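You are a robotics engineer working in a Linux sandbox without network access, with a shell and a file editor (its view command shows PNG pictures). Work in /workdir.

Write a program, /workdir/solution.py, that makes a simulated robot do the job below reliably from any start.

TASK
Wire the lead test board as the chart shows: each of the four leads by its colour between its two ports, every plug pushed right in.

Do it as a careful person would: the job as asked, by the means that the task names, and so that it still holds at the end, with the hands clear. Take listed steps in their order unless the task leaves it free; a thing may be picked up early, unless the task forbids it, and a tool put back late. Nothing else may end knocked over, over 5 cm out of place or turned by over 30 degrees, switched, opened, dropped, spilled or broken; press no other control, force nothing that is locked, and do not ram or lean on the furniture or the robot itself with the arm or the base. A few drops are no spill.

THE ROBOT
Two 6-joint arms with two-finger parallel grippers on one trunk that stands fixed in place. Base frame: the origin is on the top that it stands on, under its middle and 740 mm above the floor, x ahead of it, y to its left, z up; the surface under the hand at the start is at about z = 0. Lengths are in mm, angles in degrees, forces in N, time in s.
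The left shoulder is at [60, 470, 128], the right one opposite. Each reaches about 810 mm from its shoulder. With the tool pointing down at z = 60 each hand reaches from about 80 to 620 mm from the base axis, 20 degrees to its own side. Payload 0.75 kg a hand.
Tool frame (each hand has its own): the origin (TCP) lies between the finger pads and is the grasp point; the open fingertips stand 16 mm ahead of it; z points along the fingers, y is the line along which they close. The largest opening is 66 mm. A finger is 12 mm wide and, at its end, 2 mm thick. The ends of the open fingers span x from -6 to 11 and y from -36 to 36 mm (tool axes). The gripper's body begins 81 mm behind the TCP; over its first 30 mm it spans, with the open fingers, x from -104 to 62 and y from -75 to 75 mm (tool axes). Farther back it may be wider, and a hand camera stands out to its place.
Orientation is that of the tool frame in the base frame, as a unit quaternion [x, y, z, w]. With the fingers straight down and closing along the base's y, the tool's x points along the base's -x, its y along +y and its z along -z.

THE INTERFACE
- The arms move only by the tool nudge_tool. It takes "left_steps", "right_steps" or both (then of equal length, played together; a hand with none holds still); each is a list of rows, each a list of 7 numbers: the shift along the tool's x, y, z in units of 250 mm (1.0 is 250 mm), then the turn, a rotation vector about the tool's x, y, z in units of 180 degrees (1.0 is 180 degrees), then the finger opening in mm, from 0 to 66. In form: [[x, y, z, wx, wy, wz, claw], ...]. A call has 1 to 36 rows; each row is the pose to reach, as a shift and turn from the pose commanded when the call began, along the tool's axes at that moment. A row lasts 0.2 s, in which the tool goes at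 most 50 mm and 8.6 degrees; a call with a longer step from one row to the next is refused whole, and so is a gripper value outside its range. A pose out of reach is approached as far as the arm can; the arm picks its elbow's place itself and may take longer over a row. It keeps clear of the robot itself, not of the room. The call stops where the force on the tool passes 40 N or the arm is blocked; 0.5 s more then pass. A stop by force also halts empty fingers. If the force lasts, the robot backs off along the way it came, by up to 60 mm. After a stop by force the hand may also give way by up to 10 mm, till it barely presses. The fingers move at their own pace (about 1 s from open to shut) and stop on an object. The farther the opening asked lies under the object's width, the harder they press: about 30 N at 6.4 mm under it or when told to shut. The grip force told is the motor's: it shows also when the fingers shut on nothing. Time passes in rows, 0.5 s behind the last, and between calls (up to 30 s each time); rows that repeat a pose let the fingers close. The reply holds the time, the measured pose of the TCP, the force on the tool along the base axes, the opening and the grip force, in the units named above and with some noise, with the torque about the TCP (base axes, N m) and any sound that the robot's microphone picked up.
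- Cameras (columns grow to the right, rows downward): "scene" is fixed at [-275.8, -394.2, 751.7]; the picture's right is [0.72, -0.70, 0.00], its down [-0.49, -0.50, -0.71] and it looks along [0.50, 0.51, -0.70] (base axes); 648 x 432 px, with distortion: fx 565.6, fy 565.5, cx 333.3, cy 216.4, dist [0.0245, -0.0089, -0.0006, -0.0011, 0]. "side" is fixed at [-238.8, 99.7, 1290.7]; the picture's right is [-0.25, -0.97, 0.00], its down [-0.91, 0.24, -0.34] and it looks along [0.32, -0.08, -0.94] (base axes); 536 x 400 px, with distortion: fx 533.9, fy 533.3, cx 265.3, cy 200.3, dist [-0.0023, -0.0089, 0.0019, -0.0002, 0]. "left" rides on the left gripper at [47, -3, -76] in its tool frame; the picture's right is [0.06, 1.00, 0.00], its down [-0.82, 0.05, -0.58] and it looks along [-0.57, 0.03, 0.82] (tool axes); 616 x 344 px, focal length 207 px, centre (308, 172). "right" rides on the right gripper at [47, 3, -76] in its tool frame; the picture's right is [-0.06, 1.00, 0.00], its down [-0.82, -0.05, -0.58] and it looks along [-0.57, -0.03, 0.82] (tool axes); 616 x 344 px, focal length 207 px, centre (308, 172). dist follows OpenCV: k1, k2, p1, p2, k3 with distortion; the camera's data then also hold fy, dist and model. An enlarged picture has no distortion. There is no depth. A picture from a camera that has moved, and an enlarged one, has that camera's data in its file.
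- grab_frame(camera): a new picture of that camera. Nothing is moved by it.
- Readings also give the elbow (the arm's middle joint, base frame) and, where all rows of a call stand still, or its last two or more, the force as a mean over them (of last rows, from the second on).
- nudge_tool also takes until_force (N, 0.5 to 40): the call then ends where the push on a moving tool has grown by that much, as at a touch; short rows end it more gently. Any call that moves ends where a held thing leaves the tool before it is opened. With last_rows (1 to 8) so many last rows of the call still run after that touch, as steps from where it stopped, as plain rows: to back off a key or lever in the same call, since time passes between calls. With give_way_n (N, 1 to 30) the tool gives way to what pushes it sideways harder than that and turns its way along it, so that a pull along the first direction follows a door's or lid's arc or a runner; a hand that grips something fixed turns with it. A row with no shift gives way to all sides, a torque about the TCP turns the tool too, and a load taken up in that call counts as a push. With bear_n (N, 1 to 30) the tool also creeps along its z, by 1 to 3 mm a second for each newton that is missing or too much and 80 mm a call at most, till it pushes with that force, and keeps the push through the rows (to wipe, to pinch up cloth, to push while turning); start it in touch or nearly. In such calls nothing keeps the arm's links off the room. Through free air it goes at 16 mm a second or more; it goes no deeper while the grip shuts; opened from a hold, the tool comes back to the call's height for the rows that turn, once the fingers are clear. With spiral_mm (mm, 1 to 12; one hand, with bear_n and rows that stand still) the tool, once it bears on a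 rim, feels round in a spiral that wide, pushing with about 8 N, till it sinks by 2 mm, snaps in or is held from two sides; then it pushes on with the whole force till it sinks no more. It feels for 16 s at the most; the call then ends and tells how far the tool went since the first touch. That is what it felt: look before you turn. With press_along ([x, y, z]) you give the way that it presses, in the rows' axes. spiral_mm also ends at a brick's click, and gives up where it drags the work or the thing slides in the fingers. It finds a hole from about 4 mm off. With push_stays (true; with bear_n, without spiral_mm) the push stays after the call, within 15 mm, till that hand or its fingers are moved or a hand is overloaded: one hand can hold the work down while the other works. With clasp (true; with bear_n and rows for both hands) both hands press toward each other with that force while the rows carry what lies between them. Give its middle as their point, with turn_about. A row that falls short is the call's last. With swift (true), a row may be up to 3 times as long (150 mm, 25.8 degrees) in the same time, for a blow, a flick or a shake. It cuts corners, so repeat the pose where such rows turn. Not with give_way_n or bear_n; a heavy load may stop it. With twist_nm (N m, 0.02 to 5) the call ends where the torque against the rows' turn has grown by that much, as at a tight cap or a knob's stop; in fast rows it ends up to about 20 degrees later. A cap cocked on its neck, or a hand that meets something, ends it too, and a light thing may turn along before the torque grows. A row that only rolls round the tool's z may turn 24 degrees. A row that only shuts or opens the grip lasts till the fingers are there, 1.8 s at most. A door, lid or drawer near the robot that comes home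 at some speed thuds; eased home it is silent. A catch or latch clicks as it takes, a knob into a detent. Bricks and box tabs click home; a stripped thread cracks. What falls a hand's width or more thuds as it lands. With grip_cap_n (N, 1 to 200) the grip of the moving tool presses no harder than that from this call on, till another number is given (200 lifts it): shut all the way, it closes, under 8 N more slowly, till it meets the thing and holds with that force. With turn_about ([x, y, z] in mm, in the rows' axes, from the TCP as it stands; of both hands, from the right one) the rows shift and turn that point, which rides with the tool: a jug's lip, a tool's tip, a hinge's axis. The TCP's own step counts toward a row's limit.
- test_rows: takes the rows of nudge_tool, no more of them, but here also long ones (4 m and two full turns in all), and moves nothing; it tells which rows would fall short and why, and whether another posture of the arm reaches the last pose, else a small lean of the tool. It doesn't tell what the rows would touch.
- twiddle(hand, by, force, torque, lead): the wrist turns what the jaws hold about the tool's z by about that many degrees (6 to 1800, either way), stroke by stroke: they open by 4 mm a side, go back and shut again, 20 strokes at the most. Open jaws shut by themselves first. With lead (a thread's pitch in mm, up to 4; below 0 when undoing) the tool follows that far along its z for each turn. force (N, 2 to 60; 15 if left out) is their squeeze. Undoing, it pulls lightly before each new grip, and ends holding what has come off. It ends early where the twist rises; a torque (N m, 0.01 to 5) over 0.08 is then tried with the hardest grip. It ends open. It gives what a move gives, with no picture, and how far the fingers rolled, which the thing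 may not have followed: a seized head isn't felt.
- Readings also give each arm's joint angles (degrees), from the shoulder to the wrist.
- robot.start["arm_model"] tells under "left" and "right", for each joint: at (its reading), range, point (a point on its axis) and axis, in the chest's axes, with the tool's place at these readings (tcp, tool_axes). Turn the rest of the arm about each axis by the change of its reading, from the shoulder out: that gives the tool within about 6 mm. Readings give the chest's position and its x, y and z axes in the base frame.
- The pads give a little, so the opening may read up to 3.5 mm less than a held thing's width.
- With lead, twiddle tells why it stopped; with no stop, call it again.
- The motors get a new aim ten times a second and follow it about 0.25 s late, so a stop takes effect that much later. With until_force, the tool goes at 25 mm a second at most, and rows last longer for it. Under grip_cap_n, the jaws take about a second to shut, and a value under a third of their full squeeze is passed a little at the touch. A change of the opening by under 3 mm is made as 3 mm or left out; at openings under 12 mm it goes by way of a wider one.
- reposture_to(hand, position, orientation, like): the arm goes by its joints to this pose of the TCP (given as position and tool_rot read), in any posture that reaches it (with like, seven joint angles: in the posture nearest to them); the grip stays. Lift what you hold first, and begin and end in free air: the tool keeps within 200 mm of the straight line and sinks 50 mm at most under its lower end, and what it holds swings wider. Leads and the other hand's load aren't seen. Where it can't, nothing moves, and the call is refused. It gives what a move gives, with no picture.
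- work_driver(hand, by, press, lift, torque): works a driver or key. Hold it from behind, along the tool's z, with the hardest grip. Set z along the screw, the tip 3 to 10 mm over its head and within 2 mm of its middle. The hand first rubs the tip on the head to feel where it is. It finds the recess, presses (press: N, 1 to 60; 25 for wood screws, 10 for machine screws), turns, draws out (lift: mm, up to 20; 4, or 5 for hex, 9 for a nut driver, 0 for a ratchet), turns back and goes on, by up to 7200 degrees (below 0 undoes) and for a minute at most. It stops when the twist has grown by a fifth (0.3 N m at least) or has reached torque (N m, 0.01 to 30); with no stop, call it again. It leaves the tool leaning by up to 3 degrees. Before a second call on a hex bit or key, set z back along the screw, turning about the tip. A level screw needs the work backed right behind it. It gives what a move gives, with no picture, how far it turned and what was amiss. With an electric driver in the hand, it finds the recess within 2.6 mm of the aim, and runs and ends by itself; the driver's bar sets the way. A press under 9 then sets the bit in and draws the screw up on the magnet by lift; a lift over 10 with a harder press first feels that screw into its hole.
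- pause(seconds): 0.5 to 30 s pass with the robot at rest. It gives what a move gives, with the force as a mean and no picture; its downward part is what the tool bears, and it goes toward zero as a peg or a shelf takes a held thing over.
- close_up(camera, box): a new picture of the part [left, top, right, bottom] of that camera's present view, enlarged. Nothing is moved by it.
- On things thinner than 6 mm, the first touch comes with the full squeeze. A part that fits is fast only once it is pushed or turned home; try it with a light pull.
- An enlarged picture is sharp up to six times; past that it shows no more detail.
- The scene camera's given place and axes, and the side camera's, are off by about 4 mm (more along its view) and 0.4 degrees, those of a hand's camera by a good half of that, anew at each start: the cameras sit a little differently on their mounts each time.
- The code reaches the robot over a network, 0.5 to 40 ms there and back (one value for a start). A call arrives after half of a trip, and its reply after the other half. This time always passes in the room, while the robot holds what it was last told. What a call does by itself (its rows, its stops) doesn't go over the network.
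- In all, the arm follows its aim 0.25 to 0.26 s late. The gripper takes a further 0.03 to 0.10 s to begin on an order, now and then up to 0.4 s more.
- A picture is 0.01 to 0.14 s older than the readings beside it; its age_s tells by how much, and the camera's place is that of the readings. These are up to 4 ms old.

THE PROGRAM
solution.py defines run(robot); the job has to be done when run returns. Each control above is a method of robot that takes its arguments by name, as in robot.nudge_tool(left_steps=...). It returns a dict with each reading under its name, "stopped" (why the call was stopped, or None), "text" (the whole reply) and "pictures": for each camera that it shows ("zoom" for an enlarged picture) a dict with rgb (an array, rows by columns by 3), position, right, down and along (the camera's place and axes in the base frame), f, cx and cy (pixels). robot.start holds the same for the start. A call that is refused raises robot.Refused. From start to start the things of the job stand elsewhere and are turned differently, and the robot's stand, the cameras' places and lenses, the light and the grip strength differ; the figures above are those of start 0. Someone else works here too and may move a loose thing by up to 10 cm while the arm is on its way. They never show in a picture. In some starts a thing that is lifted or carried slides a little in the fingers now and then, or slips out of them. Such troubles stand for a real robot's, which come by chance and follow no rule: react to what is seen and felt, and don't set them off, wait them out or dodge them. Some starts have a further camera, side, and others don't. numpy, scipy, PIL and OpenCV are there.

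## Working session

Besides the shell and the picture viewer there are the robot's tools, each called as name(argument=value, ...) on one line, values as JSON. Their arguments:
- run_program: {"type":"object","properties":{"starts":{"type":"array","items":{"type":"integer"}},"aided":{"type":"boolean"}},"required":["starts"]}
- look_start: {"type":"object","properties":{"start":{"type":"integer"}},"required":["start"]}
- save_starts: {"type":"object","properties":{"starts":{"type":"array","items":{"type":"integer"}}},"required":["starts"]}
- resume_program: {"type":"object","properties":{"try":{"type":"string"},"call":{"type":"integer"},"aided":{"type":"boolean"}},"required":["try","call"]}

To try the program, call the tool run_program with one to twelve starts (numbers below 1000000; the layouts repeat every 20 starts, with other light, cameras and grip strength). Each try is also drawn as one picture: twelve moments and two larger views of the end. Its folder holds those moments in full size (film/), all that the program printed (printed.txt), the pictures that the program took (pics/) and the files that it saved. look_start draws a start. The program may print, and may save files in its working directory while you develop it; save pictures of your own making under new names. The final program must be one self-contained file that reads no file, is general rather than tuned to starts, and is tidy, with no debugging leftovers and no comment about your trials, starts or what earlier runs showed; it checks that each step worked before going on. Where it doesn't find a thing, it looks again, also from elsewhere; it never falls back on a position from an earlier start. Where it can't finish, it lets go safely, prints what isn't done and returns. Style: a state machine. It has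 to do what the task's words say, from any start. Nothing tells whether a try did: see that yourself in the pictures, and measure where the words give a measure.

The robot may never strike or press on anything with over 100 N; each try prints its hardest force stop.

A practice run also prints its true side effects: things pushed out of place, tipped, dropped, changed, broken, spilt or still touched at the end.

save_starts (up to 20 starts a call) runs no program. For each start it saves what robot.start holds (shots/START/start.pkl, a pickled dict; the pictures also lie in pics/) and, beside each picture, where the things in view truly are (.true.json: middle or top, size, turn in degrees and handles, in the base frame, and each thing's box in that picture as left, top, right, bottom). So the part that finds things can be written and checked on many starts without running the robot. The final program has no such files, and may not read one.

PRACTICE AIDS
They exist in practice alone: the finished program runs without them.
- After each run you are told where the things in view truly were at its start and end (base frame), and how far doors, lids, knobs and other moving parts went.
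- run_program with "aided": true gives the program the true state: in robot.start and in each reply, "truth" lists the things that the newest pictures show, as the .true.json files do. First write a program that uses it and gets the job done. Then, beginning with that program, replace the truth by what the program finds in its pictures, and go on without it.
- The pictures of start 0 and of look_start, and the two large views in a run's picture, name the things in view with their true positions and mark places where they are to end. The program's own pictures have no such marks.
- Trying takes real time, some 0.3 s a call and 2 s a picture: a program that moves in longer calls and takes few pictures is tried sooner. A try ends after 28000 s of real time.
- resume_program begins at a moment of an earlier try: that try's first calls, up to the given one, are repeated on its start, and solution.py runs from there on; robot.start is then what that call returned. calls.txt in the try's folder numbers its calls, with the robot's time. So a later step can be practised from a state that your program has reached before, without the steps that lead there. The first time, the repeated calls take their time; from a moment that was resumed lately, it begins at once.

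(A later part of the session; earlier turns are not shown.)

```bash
            hide_plug(picture, SHAPES[port.kind], inv(arm.camera()) @ seat(port))
        if arm is self.arm and self.held is not None:
            hide_plug(picture, self.shape, self.held)
        return picture

    def sight(self, arm, pictures):
        """Places the arm by the board in its pictures. If the board isn't there, the scene camera tells where it went."""
        if arm.see_board([self.without_plugs(arm, picture) for picture in pictures]):
            return True
        board, fit = find_board(self.fixed_picture())
        if fit.support > 0.4:
            self.rig.loosen(6, 1, step_of(inv(self.scene_board) @ board))
            self.scene_board = board
        return bool(arm.see_board([self.without_plugs(arm, picture) for picture in pictures]))

    def kinds(self, colour):
        return [port.kind for port in PORTS if self.chart[port] == colour and port not in self.layout.seated]

    def map_leads(self, arm, picture, colours=()):
        """Enters the cords that a picture shows in the map, and the plugs of these colours in the layout."""
        picture, camera = self.without_plugs(arm, picture), arm.camera()
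        pixels, shown = plan_view(picture, camera)
        for colour in COLOURS:
            level = picture.sample(tint(picture, colour), pixels) * shown
            self.layout.cords[colour][shown] = level[shown] > 0.4
            kinds = self.kinds(colour)
            for place in plug_places(level > LEAD_LEVELS[colour]) if colour in colours else ():
                plug = identify_plug(picture, camera, colour, sorted(set(kinds)), place)
                if plug:
                    self.layout.add(plug, kinds.count(plug.kind))

    def plugs_for(self, port):
        return [plug for plug in self.layout.lying if plug[:2] == (self.chart[port], port.kind)]

    def see_held(self, picture):
        """Measures the plug in the fingers, also if it has slid there."""
        fit, slid = (fit_plug(picture, self.plug.colour, self.shape, self.grasped, body_spread(self.shape, self.grasped, *doubt))
                     for doubt in (((1.5, 0.6, 0.6), (1.5, 1.5, 1.5)), ((6, 0.8, 4), (3, 14, 2))))
        if slid.merit > fit.merit + 0.08 or fit.surprise > 5:
            fit, self.grasped = slid, slid.pose
        if fit.support > 0.6:
            self.held = fit.pose
        return fit.support > 0.6

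    def gauge(self):
        """Measures the held plug and the board from where the hand stands."""
        pictures = [self.arm.picture(apply(self.held, [-12, 0, 0]), 3.5), self.arm.picture()]
        return self.see_held(pictures[0]) and self.sight(self.arm, pictures)

    def see_ports(self, arm, ports):
        """Looks at a device; gives for each of these ports its plug's pose from the seat, or None if it has none."""
        device = ports[0].device
        views = [hand_pose(x, device.y + arm.sign * y, 95, -arm.sign * yaw, 15) for x, y, yaw in ((-15, 0, 0), (-25, 45, 25), (-30, 90, 45))]
        arm.travel(min(views, key=lambda view: self.layout.strain(arm, view, FULL_OPENING)), arm.hand, FULL_OPENING)
        pictures = [arm.picture(), arm.picture(apply(inv(arm.camera()), (FACE_X - 15, device.y, PORT_Z)), 3.0)]
        self.sight(arm, pictures)
        found = {}
        for port in ports:
            shape, pose = SHAPES[port.kind], inv(arm.camera()) @ seat(port)
            home, loose = (fit_plug(pictures[1], self.chart[port], shape, pose, adjoint(pose) @ spread(*doubt))
                           for doubt in (((3, 0.5, 0.3), 1.5), ((6, 1, 1), (3, 10, 8))))
            fit = loose if loose.merit > home.merit + 0.1 else home
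            found[port] = inv(pose) @ fit.pose if fit.support > 0.55 else None
        return found

    # -- states: getting to know the place

    def find_board(self):
        cameras = [camera for camera in ("scene", "side") if camera in self.robot.start["pictures"]]
        for camera in 2 * cameras:
            board, fit = find_board(self.fixed_picture(camera))
            if fit.support > 0.4:
                self.rig, self.scene_board = Rig(self.robot, board), board
                self.layout = Layout(self.rig.arms)
                return State.CALIBRATE
        print("The test board wasn't found.")
        return State.FINISH

    def calibrate(self):
        for arm in self.rig.arms:
            fingers, sightings = arm.see_fingers(), 0
            for view in CALIBRATION_VIEWS:
                arm.move([lifted(view_pose(arm, view), 0 if sightings else 150 - view[2])], arm.hand)
                sightings += self.sight(arm, [arm.picture()])
                fingers = fingers or arm.see_fingers()
            self.park(arm)
            if not fingers or sightings < 2:
                print(f"The {arm.side} hand's camera doesn't make out its fingers and the board.")
                return State.FINISH
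        return State.READ_CHART

    def chart_views(self):
        for camera in ("scene", "side"):
            if camera in self.robot.start["pictures"]:
                whole = Picture(self.robot.start["pictures"][camera])
                pixels = whole.project(apply(inv(whole.pose) @ self.scene_board, CHART_ZONE))
                box = np.clip([pixels.min(0), pixels.max(0)], 0, [whole.width, whole.height]).ravel().tolist()
                picture = Picture(self.robot.close_up(camera=camera, box=box)["pictures"]["zoom"])
                yield picture, inv(self.scene_board) @ picture.pose
        for arm in self.rig.arms:
            self.park(self.rig.other(arm))
            arm.travel(view_pose(arm, CHART_VIEW), arm.hand)
            yield arm.picture(apply(inv(arm.camera()), CHART_ZONE.mean(0)), 2.2), arm.camera()

    def read_chart(self):
        for picture, camera in self.chart_views():
            colours = read_chart(picture, camera)
            if colours:
                self.chart = dict(zip(PORTS, colours))
                return State.SURVEY
        print("The chart couldn't be read.")
        return State.FINISH

    def survey(self):
        """Looks down on the board from one place after another, till there is a plug for each open port."""
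        for view, arm in itertools.product(SURVEY_VIEWS, self.rig.arms):
            pose = view_pose(arm, view)
            if self.layout.strain(arm, pose, FULL_OPENING) < 100:
                self.park(self.rig.other(arm))
                arm.travel(pose, arm.hand, FULL_OPENING)
                self.sight(arm, [arm.picture()])
                self.map_leads(arm, arm.picture(np.array([0, -0.3, 1]), 1.7), COLOURS)
                wanted = Counter((self.chart[port], port.kind) for port in self.open_ports())
                if not wanted - Counter(plug[:2] for plug in self.layout.lying):
                    break
        self.surveyed = True
        return State.CHOOSE

    def choose(self):
        """Leads that stay on their side come first, and plugs near the devices, so that few cords fall on plugs."""
        pairs = [(port, plug) for port in self.open_ports() for plug in self.plugs_for(port)]
        if not pairs:
            if not self.open_ports():
                return State.INSPECT
            self.port = self.open_ports()[0]
            return State.SURVEY if self.may_try("search") else State.CHOOSE
        crossings = Counter(plug.colour for port, plug in pairs if middle(plug)[1] * port.y < 0)
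        nearest = {colour: max(middle(plug)[0] for _, plug in pairs if plug.colour == colour) for _, (colour, *_) in pairs}
        begun = {self.chart[port] for port in self.layout.seated}
        self.port, self.plug = min(pairs, key=lambda pair: (
            pair[0] != self.port, pair[1].colour not in begun, 30 * crossings[pair[1].colour] - nearest[pair[1].colour],
            -middle(pair[1])[0], -abs(pair[0].y)))
        self.plan = self.layout.choose_grasp(self.plug, self.port, self.tries["miss", self.port])
        if self.plan and not self.plan.direct and not self.surveyed:
            return State.SURVEY
        if not self.may_try("approach"):
            return State.CHOOSE
        return State.APPROACH if self.plan else State.SURVEY

    # -- states: taking a plug

    def approach(self):
        """Hovers over the plug and looks closely; if it lies otherwise than thought, the choice is made anew."""
        arm, plug = self.plan.arm, self.plug
        self.arm = arm
        self.park(self.rig.other(arm))
        arm.travel(lifted(plug.pose @ self.plan.hand, 30), arm.hand, self.shape.width + 22)
        wide = arm.picture()
        self.sight(arm, [wide])
        close = arm.picture(apply(inv(arm.camera()), middle(plug)), 3.5)
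        self.layout.forget(plug)
        kinds = self.kinds(plug.colour)
        seen = identify_plug(close, arm.camera(), plug.colour, sorted(set(kinds)), (*middle(plug)[:2], heading(plug.pose)))
        if not seen:
            self.map_leads(arm, wide, [plug.colour])
            self.map_leads(arm, close, [plug.colour])
            return State.CHOOSE if self.plugs_for(self.port) else State.SURVEY
        self.layout.add(seen, kinds.count(seen.kind))
        self.map_leads(arm, close)
        plan = seen.kind == plug.kind and self.layout.choose_grasp(seen, self.port, self.tries["miss", self.port])
        if plan and plan.arm is arm:
            change = step_of(inv(lifted(seen.pose @ plan.hand, 30)) @ arm.where(arm.hand))
            if np.linalg.norm(change[:3]) < 14 and np.linalg.norm(change[3:]) < math.radians(20):
                self.plug, self.plan = seen, plan
                return State.GRASP
        return State.CHOOSE

    def grasp(self):
        arm, shape, goal = self.arm, self.shape, self.plug.pose @ self.plan.hand
        self.surveyed = False
        if arm.move([lifted(goal, 15)], arm.hand, 8, shape.width + 12) and arm.move([goal], arm.hand, 3):
            arm.settle(goal, arm.hand, 1.2)
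            in_hand = squared(shape, inv(arm.where(arm.hand)) @ self.plug.pose)
            arm.grip(0)
            if -3 < arm.width - shape.width < 1:
                self.held = self.grasped = arm.hand @ in_hand
                self.layout.forget(self.plug)
                self.layout.cords[self.plug.colour][:] = False
                arm.move([lifted(arm.where(self.held), 40)], self.held, pace=10)
                if not self.holding():
                    return self.lose_plug()
                return State.CARRY if self.plan.direct else State.SET_DOWN
        self.tries["miss", self.port] += 1
        self.open_and_rise()
        return State.CHOOSE

    def set_down(self):
        """Lays the plug where a hand can take it afresh."""
        arm = self.arm
        if self.holder:
            self.park(self.holder)
        in_hand = inv(arm.hand) @ self.held
        place = self.layout.choose_set_down(arm, self.plug, in_hand, self.port)
        arm.travel(lifted(place, 25), self.held)
        if self.holding():
            self.gauge()
            points, radii = hand_balls(place @ inv(self.held) @ arm.hand, arm.width)
            arm.move([lifted(place, max(0.5, BOARD_TOP + 0.5 - (points[:, 2] - radii).min()))], self.held, pace=4)
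        if not self.holding():
            return self.lose_plug()
        self.open_and_rise()
        self.layout.add(self.plug._replace(pose=place), self.kinds(self.plug.colour).count(self.plug.kind))
        self.surveyed = True
        return State.CHOOSE

    # -- states: plugging in

    def carry(self):
        arm = self.arm
        for gap in (45, 20):
            if not arm.travel(self.before_port(gap), self.held) if gap > 20 else not arm.move([self.before_port(gap)], self.held, 10):
                break
            if gap > 20 and not self.sight(arm, [arm.picture()]):
                break
        else:
            if self.holding():
                return State.HOLD_BOARD
        return State.SET_DOWN if self.holding() else self.lose_plug()

    def hold_board(self):
        """The free hand presses its closed fingertips on a housing, so that the board doesn't slide."""
        arm = self.rig.other(self.arm)
        tip = arm.hand @ frame(FINGERTIP)
        working = [seat(self.port) @ frame((-back, 0, 0)) @ grasp_pose(self.shape, 20) for back in (0, 40)]
        balls = [hand_balls(hand, 30) for hand in working + [self.arm.where(self.arm.hand)]]
        spot = self.layout.choose_hold(arm, self.port, [np.concatenate(part) for part in zip(*balls)])
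        if spot is not None and self.holder is None:
            arm.travel(frame((-70, 0, 35)) @ spot, tip, FULL_OPENING)
            self.sight(arm, [arm.picture()])
            self.holder = arm
            if arm.move([lifted(spot, 30), lifted(spot, 8)], tip, 10, opening=0):
                for depth in range(0, 9, 2):
                    if not arm.press(lifted(spot, -depth), tip, np.array([0, 0, -11.0])) or arm.force[2] > HOLD_READING:
                        break
            self.rig.loosen(1, 0.2)
            self.tries["hold", self.port] += 1
            if arm.force[2] < HOLD_READING - 6 and self.tries["hold", self.port] < MOST_TRIES["hold"]:
                self.park(arm)
                return State.HOLD_BOARD
        return State.PUSH_HOME if self.held is None else State.AIM

    def push_with(self, force):
        """Pushes the held plug along the port's axis; a force of 0 eases the push off."""
        depth = min(self.tip()[0] + (1 if force else -1.5), self.shape.tip + 1)
        return self.arm.press(self.before_port(-depth), self.held, np.array([force, 0, 0.0]))

    def aim(self):
        """Touches the port lightly, stroke after stroke, till the tip gives way under a gentle push."""
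        arm, aside = self.arm, np.zeros(2)
        self.entered = self.rig.snaps
        for stroke in itertools.count():
            if not self.holding():
                return self.lose_plug()
            if not self.may_try("aim"):
                return State.SET_DOWN
            if stroke % 3 == 0:
                arm.move([self.before_port(7)], self.held, pace=5)
                if not self.gauge() or self.layout.strain_at_port(arm, self.port, inv(arm.hand) @ self.held) > 100:
                    arm.move([self.before_port(40)], self.held, pace=10)
                    return State.SET_DOWN if self.holding() else self.lose_plug()
            arm.move([self.before_port(12, aside)], self.held, pace=4)
            arm.press(self.before_port(-0.5, aside), self.held, np.array([3.0, 0, 0]))
            inward, *miss = self.tip()
            if np.hypot(*miss) < 1.6 or inward > 3:
                depths = [self.push_with(force) and self.tip()[0] for force in ENTRY_FORCES]
                if depths[-1] - depths[0] > 1.1 or depths[-1] > 4 or self.rig.snaps > self.entered:
                    return State.PUSH
                self.push_with(0)
            aside = np.clip(aside - 0.4 * np.array(miss), -2, 2)

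    def push(self):
        """Pushes harder step by step till the plug snaps in, or slides in the fingers."""
        for force in SEATING_FORCES:
            if self.rig.snaps > self.entered or self.tip()[0] > self.shape.tip + 3.5 or not self.push_with(force):
                break
        self.push_with(0)
        if self.rig.snaps == self.entered and self.holding() and self.gauge() and self.tip()[0] < 3:
            return State.AIM
        return State.RELEASE

    def release(self):
        self.open_and_rise()
        return State.CHECK_SEAT

    def check_seat(self):
        self.layout.seated.add(self.port)
        self.standing = self.see_ports(self.arm, [self.port])[self.port]
        if self.standing is not None and self.standing[0, 3] > SEATED_DEPTH:
            return State.CHOOSE
        self.layout.seated.remove(self.port)
        if self.standing is None:
            return State.SURVEY
        return State.HOLD_BOARD if self.may_try("push home") else State.CHOOSE

    def push_home(self):
        """Takes a plug that stands out by its sleeve, and pushes on the back of its body."""
        arm, shape = self.arm, self.shape
        hand = grasp_pose(shape, 20, shift=-shape.body / 2 - 4.5)
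        goal = seat(self.port) @ self.standing @ hand
        self.entered = self.rig.snaps
        if arm.travel(lifted(goal, 25), arm.hand, 22) and self.sight(arm, [arm.picture()]) and arm.move([goal], arm.hand, 4):
            arm.settle(goal, arm.hand, 1.2)
            arm.grip(0)
            self.held = arm.hand @ inv(hand)
            for force in SHOULDER_FORCES:
                if self.rig.snaps > self.entered or not self.push_with(force):
                    break
            self.push_with(0)
        return State.RELEASE

    # -- states: the end

    def inspect(self):
        """Looks at every plug once more, as a cord may have pulled at it since."""
        self.tries["inspect"] += 1
        for device in DEVICES if self.tries["inspect"] <= MOST_TRIES["inspect"] else ():
            ports = [port for port in self.layout.seated if port.device is device]
            if ports:
                self.arm = self.rig.arms[device.y < 0]
                self.park(self.rig.other(self.arm))
                for self.port, pose in self.see_ports(self.arm, ports).items():
                    if pose is None or pose[0, 3] <= SEATED_DEPTH:
                        return State.CHECK_SEAT
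        return State.FINISH

    def finish(self):
        if self.holding():
            self.set_down()
        for arm in self.rig.arms if self.rig else ():
            self.park(arm)
        left = [port.name for port in PORTS if not self.layout or port not in self.layout.seated]
        print("Not done: " + ", ".join(left) if left else "All eight plugs are in as the chart shows.")
        return State.DONE


def run(robot):
    Job(robot).run()
E
sed -i 's/p_see p_chart p_task/p_see p_plan p_task/' build.sh; sed -i "s/'p_see','p_chart','p_task'/'p_see','p_plan','p_task'/" dl.py
cat > trace.py <<'E'


def _wrap(cls,name,after):
    f=getattr(cls,name)
    def g(self,*a,**k):
        t=_tm.time(); r=f(self,*a,**k); after(self,r,*a,**k); return r
    setattr(cls,name,g)
def _pl(p): return f'{p.colour} {p.kind} {middle(p).round(0)} {np.degrees(heading(p.pose)):.0f}'
def _state(name):
    def after(j,r):
        x=''
        if name in('survey',): x=[_pl(p) for p in j.layout.lying]
        if name in('choose','approach') and j.plan: x=f'{j.port.name} {_pl(j.plug)} {j.plan.arm.side} direct={j.plan.direct} hand {j.plan.hand[:3,3].round(0)} z {j.plan.hand[:3,2]}'
        if name=='grasp': x=f'w {j.arm.width} grip {j.rig.reply[j.arm.side+"_grip_force"]}'
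        if name=='hold_board' and j.holder: x=f'{j.holder.where(j.holder.hand@frame(FINGERTIP))[:3,3]} F {j.holder.force}'
        if name=='read_chart': x=list(j.chart.values())
        if name=='set_down' and j.layout.lying: x=_pl(j.layout.lying[-1])
        L(f'== {name} -> {r.name}',x,f't={j.rig.reply["time_s"] if j.rig else 0}')
    _wrap(Job,name,after)
for _s in State:
    if _s is not State.DONE: _state(_s.name.lower())
_wrap(Job,'push_with',lambda j,r,F: L('    push',F,j.tip(),j.arm.force))
_wrap(Job,'see_held',lambda j,r,p: (L('    held',r,sd(inv(j.arm.hand@squared(j.shape,inv(j.plan.hand)))@j.held),_LAST[-2].merit,_LAST[-1].merit,_LAST[-2].surprise),show('held',draw(_LAST[-2]))))
_wrap(Job,'see_ports',lambda j,r,a,ps: ([L('    port',p.name,T is not None and sd(T)) for p,T in r.items()],L('    merits',_LAST[-2].merit,_LAST[-1].merit),show('port',draw(_LAST[-2]))))
_wrap(Arm,'see_board',lambda a,r,ps: (r is None or r.support<.75 or r.surprise>3.5) and (L('    board',a.side,r and (r.matched,round(r.support,2),round(r.surprise,1))),r is None and show('noboard',ps[0].rgb[...,::-1])))
_wrap(Arm,'move',lambda a,r,g,p,*x,**k: r or L('    move short',a.side,sd(inv(g[-1])@a.where(p))))
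_LAST=[]; _fp=fit_plug
def fit_plug(*a):
    f=_fp(*a); _LAST.append(f); del _LAST[:-2]; return f
_press=Arm.press
def _p2(a,g,p,F):
    r=_press(a,g,p,F)
    if F[0]==3: L('    touch',_J[0].tip())
    return r
Arm.press=_p2; _J=[]
def run(robot):
    j=Job(Spy(robot)); _J.append(j); j.run(); L('cpu',_tm.process_time(),'snaps',j.rig.snaps,dict((k[0]+' '+k[1].name,v) for k,v in j.tries.items() if len(k)==2 and v>2))
E
./build.sh trace.py; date
```

```text
1558 ../solution.py
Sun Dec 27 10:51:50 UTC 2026
```

run_program(starts=[19], aided=true)

```text
start 19: the program crashed; ended at 163 s after 110 calls; force stops 0; side effects: none; picture: runs/015_start19/film.png
truly, at the start (base frame, mm): red lead middle [188.0, -216.0, 10.0]; red wide plug middle [165.0, -73.0, 13.0], turned 0.0 degrees; red narrow plug middle [209.0, -71.0, 13.0], turned 0.0 degrees; yellow lead middle [185.0, 213.0, 10.0]; yellow wide plug middle [164.0, 69.0, 13.0], turned -180.0 degrees; yellow barrel plug middle [208.0, 69.0, 14.0], turned -180.0 degrees; blue lead middle [281.0, 213.0, 10.0]; blue wide plug middle [260.0, 69.0, 13.0], turned -180.0 degrees; blue narrow plug middle [304.0, 69.0, 13.0], turned -180.0 degrees; green lead middle [284.0, -215.0, 10.0]; green jack plug middle [261.0, -68.0, 14.0], turned 0.0 degrees; green jack plug middle [305.0, -68.0, 14.0], turned 0.0 degrees; lead test board middle [294.0, -1.0, 69.0], turned -90.0 degrees; wiring chart middle [593.0, 2.0, 133.0], turned -89.0 degrees; blue polishing cloth middle [359.0, 524.0, 18.0], its own corners [[299.0, 597.0, 9.0], [337.0, 515.0, 1.0], [346.0, 469.0, 4.0], [412.0, 604.0, 1.0]], 26% lying open
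truly, at the end (base frame, mm): red lead middle [188.0, -216.0, 10.0]; red wide plug middle [165.0, -73.0, 13.0], turned 0.0 degrees; red narrow plug middle [209.0, -71.0, 13.0], turned 0.0 degrees; yellow lead middle [185.0, 213.0, 10.0]; yellow wide plug middle [164.0, 69.0, 13.0], turned -180.0 degrees; yellow barrel plug middle [208.0, 69.0, 14.0], turned -180.0 degrees; blue lead middle [266.0, 208.0, 11.0]; blue wide plug middle [260.0, 69.0, 13.0], turned -180.0 degrees; blue narrow plug middle [236.0, 65.0, 13.0], turned 165.0 degrees; green lead middle [279.0, -232.0, 23.0]; green jack plug middle [353.0, -108.0, 40.0], turned -89.0 degrees; green jack plug middle [354.0, -273.0, 40.0], turned -90.0 degrees; blue polishing cloth middle [359.0, 524.0, 18.0], its own corners [[299.0, 597.0, 9.0], [337.0, 515.0, 1.0], [346.0, 469.0, 4.0], [412.0, 604.0, 1.0]], 26% lying open; purple t-shirt middle [418.0, -568.0, 44.0], its own corners (two of the hem, then the upper outer ends) [[512.0, -560.0, 4.0], [408.0, -587.0, 2.0], [499.0, -439.0, 12.0], [487.0, -627.0, 1.0]], the middle of its top edge [308.0, -536.0, 4.0], 12% lying open; lead test board middle [294.0, -1.0, 69.0], turned -90.0 degrees
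Traceback (most recent call last):
  File "solution.py", line 1558, in run
    j=Job(Spy(robot)); _J.append(j); j.run(); L('cpu',_tm.process_time(),'snaps',j.rig.snaps,dict((k[0]+' '+k[1].name,v) for k,v in j.tries.items() if len(k)==2 and v>2))
                                     ~~~~~^^
  File "solution.py", line 1082, in run
    state = getattr(self, state.name.lower())()
  File "solution.py", line 1527, in g
    t=_tm.time(); r=f(self,*a,**k); after(self,r,*a,**k); return r
                    ~^^^^^^^^^^^^^
  File "solution.py", line 1347, in set_down
    place = self.layout.choose_set_down(arm, self.plug, in_hand, self.port)
  File "solution.py", line 1014, in choose_set_down
    cost += 60 * self.cover(pose, range(-shape.body - 16, shape.tip + 6, 2), range(-22, 23, 2), others)
                                  ~~~~~^^^^^^^^^^^^^^^^^^^^^^^^^^^^^^^^^^^^
TypeError: 'float' object cannot be interpreted as an integer
```

```bash
cd /workdir/dev; ls -la; cat build.sh; wc -l p_*.py; cat /workdir/runs/015_start19/log.txt | head -150
```

```text
total 176060
drwxr-xr-x 2 agent agent     4096 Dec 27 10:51 .
drwxr-xr-x 9 agent agent     4096 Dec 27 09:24 ..
-rw-r--r-- 1 agent agent 94943780 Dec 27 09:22 PL.pkl
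-rw-r--r-- 1 agent agent   179110 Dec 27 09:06 V3.pkl
-rw-r--r-- 1 agent agent 84809910 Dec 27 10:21 V4.pkl
-rw-r--r-- 1 agent agent     9409 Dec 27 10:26 V5.pkl
-rw-r--r-- 1 agent agent      585 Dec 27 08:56 a2.py
-rw-r--r-- 1 agent agent      438 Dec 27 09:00 a3.py
-rw-r--r-- 1 agent agent     1211 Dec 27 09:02 ba1.py
-rw-r--r-- 1 agent agent     1893 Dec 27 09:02 ba2.py
-rw-r--r-- 1 agent agent      681 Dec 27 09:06 ba3.py
-rw-r--r-- 1 agent agent     2466 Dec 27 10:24 ba4.py
-rw-r--r-- 1 agent agent     3660 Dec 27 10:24 ba_model.py
-rwxr-xr-x 1 agent agent      366 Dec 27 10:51 build.sh
-rw-r--r-- 1 agent agent     2326 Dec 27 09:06 cal1.py
-rw-r--r-- 1 agent agent     2254 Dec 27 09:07 cal2.py
-rw-r--r-- 1 agent agent     1804 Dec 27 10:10 dbg.py
-rw-r--r-- 1 agent agent      284 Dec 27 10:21 dk1.py
-rw-r--r-- 1 agent agent      473 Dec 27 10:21 dk2.py
-rw-r--r-- 1 agent agent      485 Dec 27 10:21 dk3.py
-rw-r--r-- 1 agent agent     1770 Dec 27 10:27 dk4.py
-rw-r--r-- 1 agent agent     1039 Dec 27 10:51 dl.py
-rw-r--r-- 1 agent agent     1281 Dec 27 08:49 e1.py
-rw-r--r-- 1 agent agent     1313 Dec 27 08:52 e2.py
-rw-r--r-- 1 agent agent     1367 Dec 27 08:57 e3.py
-rw-r--r-- 1 agent agent     1660 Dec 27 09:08 e4.py
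-rw-r--r-- 1 agent agent      743 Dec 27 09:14 e5.py
-rw-r--r-- 1 agent agent     3383 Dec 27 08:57 explib.py
-rw-r--r-- 1 agent agent     2261 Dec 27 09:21 fing1.py
-rw-r--r-- 1 agent agent      652 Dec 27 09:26 g1.py
-rw-r--r-- 1 agent agent     1222 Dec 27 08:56 kin.py
-rw-r--r-- 1 agent agent     1172 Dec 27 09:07 lag1.py
-rw-r--r-- 1 agent agent      837 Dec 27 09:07 lag2.py
-rw-r--r-- 1 agent agent     2130 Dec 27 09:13 lag3.py
-rw-r--r-- 1 agent agent     1062 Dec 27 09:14 lag4.py
-rw-r--r-- 1 agent agent     1655 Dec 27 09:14 lag5.py
-rw-r--r-- 1 agent agent      337 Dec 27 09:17 lag6.py
-rw-r--r-- 1 agent agent      892 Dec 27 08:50 mont.py
-rw-r--r-- 1 agent agent    17520 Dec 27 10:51 p_arm.py
-rw-r--r-- 1 agent agent     5082 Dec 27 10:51 p_board.py
-rw-r--r-- 1 agent agent    11925 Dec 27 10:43 p_fit.py
-rw-r--r-- 1 agent agent     1967 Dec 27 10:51 p_geom.py
-rw-r--r-- 1 agent agent      611 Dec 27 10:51 p_head.py
-rw-r--r-- 1 agent agent     8640 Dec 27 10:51 p_plan.py
-rw-r--r-- 1 agent agent     3507 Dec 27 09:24 p_plug.py
-rw-r--r-- 1 agent agent     5508 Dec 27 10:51 p_see.py
-rw-r--r-- 1 agent agent    22359 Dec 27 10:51 p_task.py
-rw-r--r-- 1 agent agent     1354 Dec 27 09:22 plug1.py
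-rw-r--r-- 1 agent agent      807 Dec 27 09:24 plug2.py
-rw-r--r-- 1 agent agent     1477 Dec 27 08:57 rect0.py
-rw-r--r-- 1 agent agent     1053 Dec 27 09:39 st1.py
-rw-r--r-- 1 agent agent     1361 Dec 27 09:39 st2.py
-rw-r--r-- 1 agent agent      637 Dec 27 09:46 st3.py
-rw-r--r-- 1 agent agent     1472 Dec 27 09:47 st4.py
-rw-r--r-- 1 agent agent      556 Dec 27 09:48 st5.py
-rw-r--r-- 1 agent agent      696 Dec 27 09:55 st6.py
-rw-r--r-- 1 agent agent      414 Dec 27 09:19 t_board.py
-rw-r--r-- 1 agent agent      558 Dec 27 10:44 t_chart.py
-rw-r--r-- 1 agent agent      907 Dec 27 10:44 t_col.py
-rw-r--r-- 1 agent agent     1740 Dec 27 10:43 t_see.py
-rw-r--r-- 1 agent agent     2285 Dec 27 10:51 trace.py
-rw-r--r-- 1 agent agent     1129 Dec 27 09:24 x1.py
-rw-r--r-- 1 agent agent     1761 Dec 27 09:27 x2.py
-rw-r--r-- 1 agent agent     2362 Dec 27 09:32 x3.py
-rw-r--r-- 1 agent agent     2064 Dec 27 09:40 x4.py
-rw-r--r-- 1 agent agent      960 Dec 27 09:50 x5.py
-rw-r--r-- 1 agent agent     2205 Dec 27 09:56 x6.py
-rw-r--r-- 1 agent agent     2465 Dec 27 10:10 x7.py
-rw-r--r-- 1 agent agent     3709 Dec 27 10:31 x8.py
-rw-r--r-- 1 agent agent     6545 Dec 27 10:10 xl.py
#!/bin/bash
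# build.sh [experiment.py]
cd /workdir/dev
fs=""; for f in p_head p_geom p_fit p_board p_plug p_arm p_see p_plan p_task; do [ -f $f.py ] && fs="$fs $f.py"; done
if [ -n "$1" ]; then cat $fs dbg.py "$@" > ../solution.py; else cat $fs | sed -e :a -e '/^\n*$/{$d;N;ba' -e '}' > ../solution.py; fi
python -m py_compile ../solution.py && wc -l ../solution.py
  326 p_arm.py
   91 p_board.py
  223 p_fit.py
   69 p_geom.py
   19 p_head.py
  143 p_plan.py
   64 p_plug.py
  106 p_see.py
  450 p_task.py
 1491 total
[1] == find_board -> CALIBRATE  t=0.0
[21] == calibrate -> READ_CHART  t=26.9
[22] == read_chart -> SURVEY ['red', 'yellow', 'red', 'blue', 'yellow', 'green', 'blue', 'green'] t=26.9
[29] == survey -> CHOOSE ['blue wide [-38.  70.  13.] -89', 'blue narrow [ 7. 68. 13.] -88', 'red wide [-130.  -71.   13.] 90', 'red narrow [-86. -68.  13.] 90', 'yellow wide [-130.   73.   13.] -90', 'yellow barrel [-86.  70.  14.] -90', 'green jack [-34. -69.  14.] 90', 'green jack [ 10. -69.  14.] 89'] t=37.8
[29] == choose -> APPROACH SPEAKER AUX green jack [ 10. -69.  14.] 89 right direct=True hand [-18.   0.  13.] z [ 0.34  0.   -0.94] t=37.8
[32] == approach -> GRASP SPEAKER AUX green jack [ 10. -68.  14.] 90 right direct=True hand [-18.   0.  13.] z [ 0.34  0.   -0.94] t=43.8
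[37] == grasp -> CARRY w 10.6 grip 23.8 t=51.5
[40] == carry -> HOLD_BOARD  t=58.0
[44] == hold_board -> AIM [ 93.4  -97.81  86.47] F [ 2.4 -5.6 24.2] t=66.6
[47]     held True [ 0.04 -0.04  1.3 ] [-0.   -2.84  0.03] 0.77 0.77 2.24
[49]     touch [1.7  0.05 0.34]
[50]     push 6 [ 3.96 -0.45  0.06] [-11.4  -6.7  -0.2]
[51]     push 9 [ 7.44 -0.3   0.35] [-13.5  -6.7  -3.9]
[52]     push 12 [ 9.63 -0.36  0.35] [-19.3  -8.2  -3.3]
[52] == aim -> PUSH  t=73.9
[53]   robot:  ['heard: snap']
[53]     push 15 [14.23 -0.25  1.3 ] [-21.4  -6.4  -2.7]
[54]     push 0 [14.17 -0.06  1.16] [6.8 1.8 1.7]
[54] == push -> RELEASE  t=75.9
[56] == release -> CHECK_SEAT  t=80.2
[59]     port SPEAKER AUX [ 0.77 -0.2   0.05] [-0.    0.64 -0.26]
[59]     merits 0.96 0.96
[59] == check_seat -> CHOOSE  t=81.5
[59] == choose -> APPROACH PHONE DOCK AUDIO green jack [-34. -69.  14.] 90 right direct=True hand [-18.   0.  13.] z [ 0.34  0.   -0.94] t=81.5
[65] == approach -> GRASP PHONE DOCK AUDIO green jack [-34. -69.  14.] 90 right direct=True hand [-18.   0.  13.] z [ 0.34  0.   -0.94] t=94.6
[71] == grasp -> CARRY w 10.6 grip 24.0 t=103.9
[74] == carry -> HOLD_BOARD  t=110.4
[78] == hold_board -> AIM [ 92.25  67.89 104.16] F [ 0.   0.6 25.6] t=117.7
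[81]     held True [-1.48 -0.02  0.2 ] [ 0.   -0.47  0.28] 0.79 0.79 1.53
[83]     touch [ 2.1  -1.19  0.06]
[84]     push 6 [ 4.89  0.07 -0.44] [ -9.8 -10.5   0.1]
[85]     push 9 [ 8.97 -0.2  -0.31] [-12.9  -9.1  -2.4]
[86]     push 12 [11.07  0.05 -0.33] [-21.4 -12.1  -1.2]
[86] == aim -> PUSH  t=124.5
[87]     push 15 [12.39 -0.1   0.37] [-21.  -10.   -7.9]
[88]   robot:  ['heard: snap']
[88]     push 17.50 [15.33 -0.07  0.46] [-25.3 -13.7  -0.1]
[89]     push 0 [15.37  0.29  0.2 ] [ 3.5  0.6 -2.5]
[89] == push -> RELEASE  t=127.3
[91] == release -> CHECK_SEAT  t=131.1
[94]     port PHONE DOCK AUDIO [ 0.68  0.02 -0.07] [-0.    0.68 -0.15]
[94]     merits 0.90 0.91
[94] == check_seat -> CHOOSE  t=132.5
[94] == choose -> SURVEY SPEAKER POWER blue narrow [ 7. 68. 13.] -88 left direct=False hand [-17.  -2.  15.] z [ 0.34  0.11 -0.93] t=132.5
[98] == survey -> CHOOSE ['red wide [-131.  -73.   13.] 90', 'red narrow [-88. -69.  13.] 90', 'yellow wide [-131.   71.   13.] -90', 'yellow barrel [-87.  70.  14.] -90', 'blue wide [-38.  70.  13.] -89', 'blue narrow [ 7. 68. 13.] -88'] t=139.0
[98] == choose -> APPROACH SPEAKER POWER blue narrow [ 7. 68. 13.] -88 left direct=False hand [-17.  -2.  15.] z [ 0.34  0.11 -0.93] t=139.0
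[101] == approach -> GRASP SPEAKER POWER blue narrow [10. 67. 13.] -89 left direct=False hand [-15.  -2.  15.] z [ 0.24  0.12 -0.96] t=145.2
[107] == grasp -> SET_DOWN w 13.2 grip 24.1 t=154.6
```

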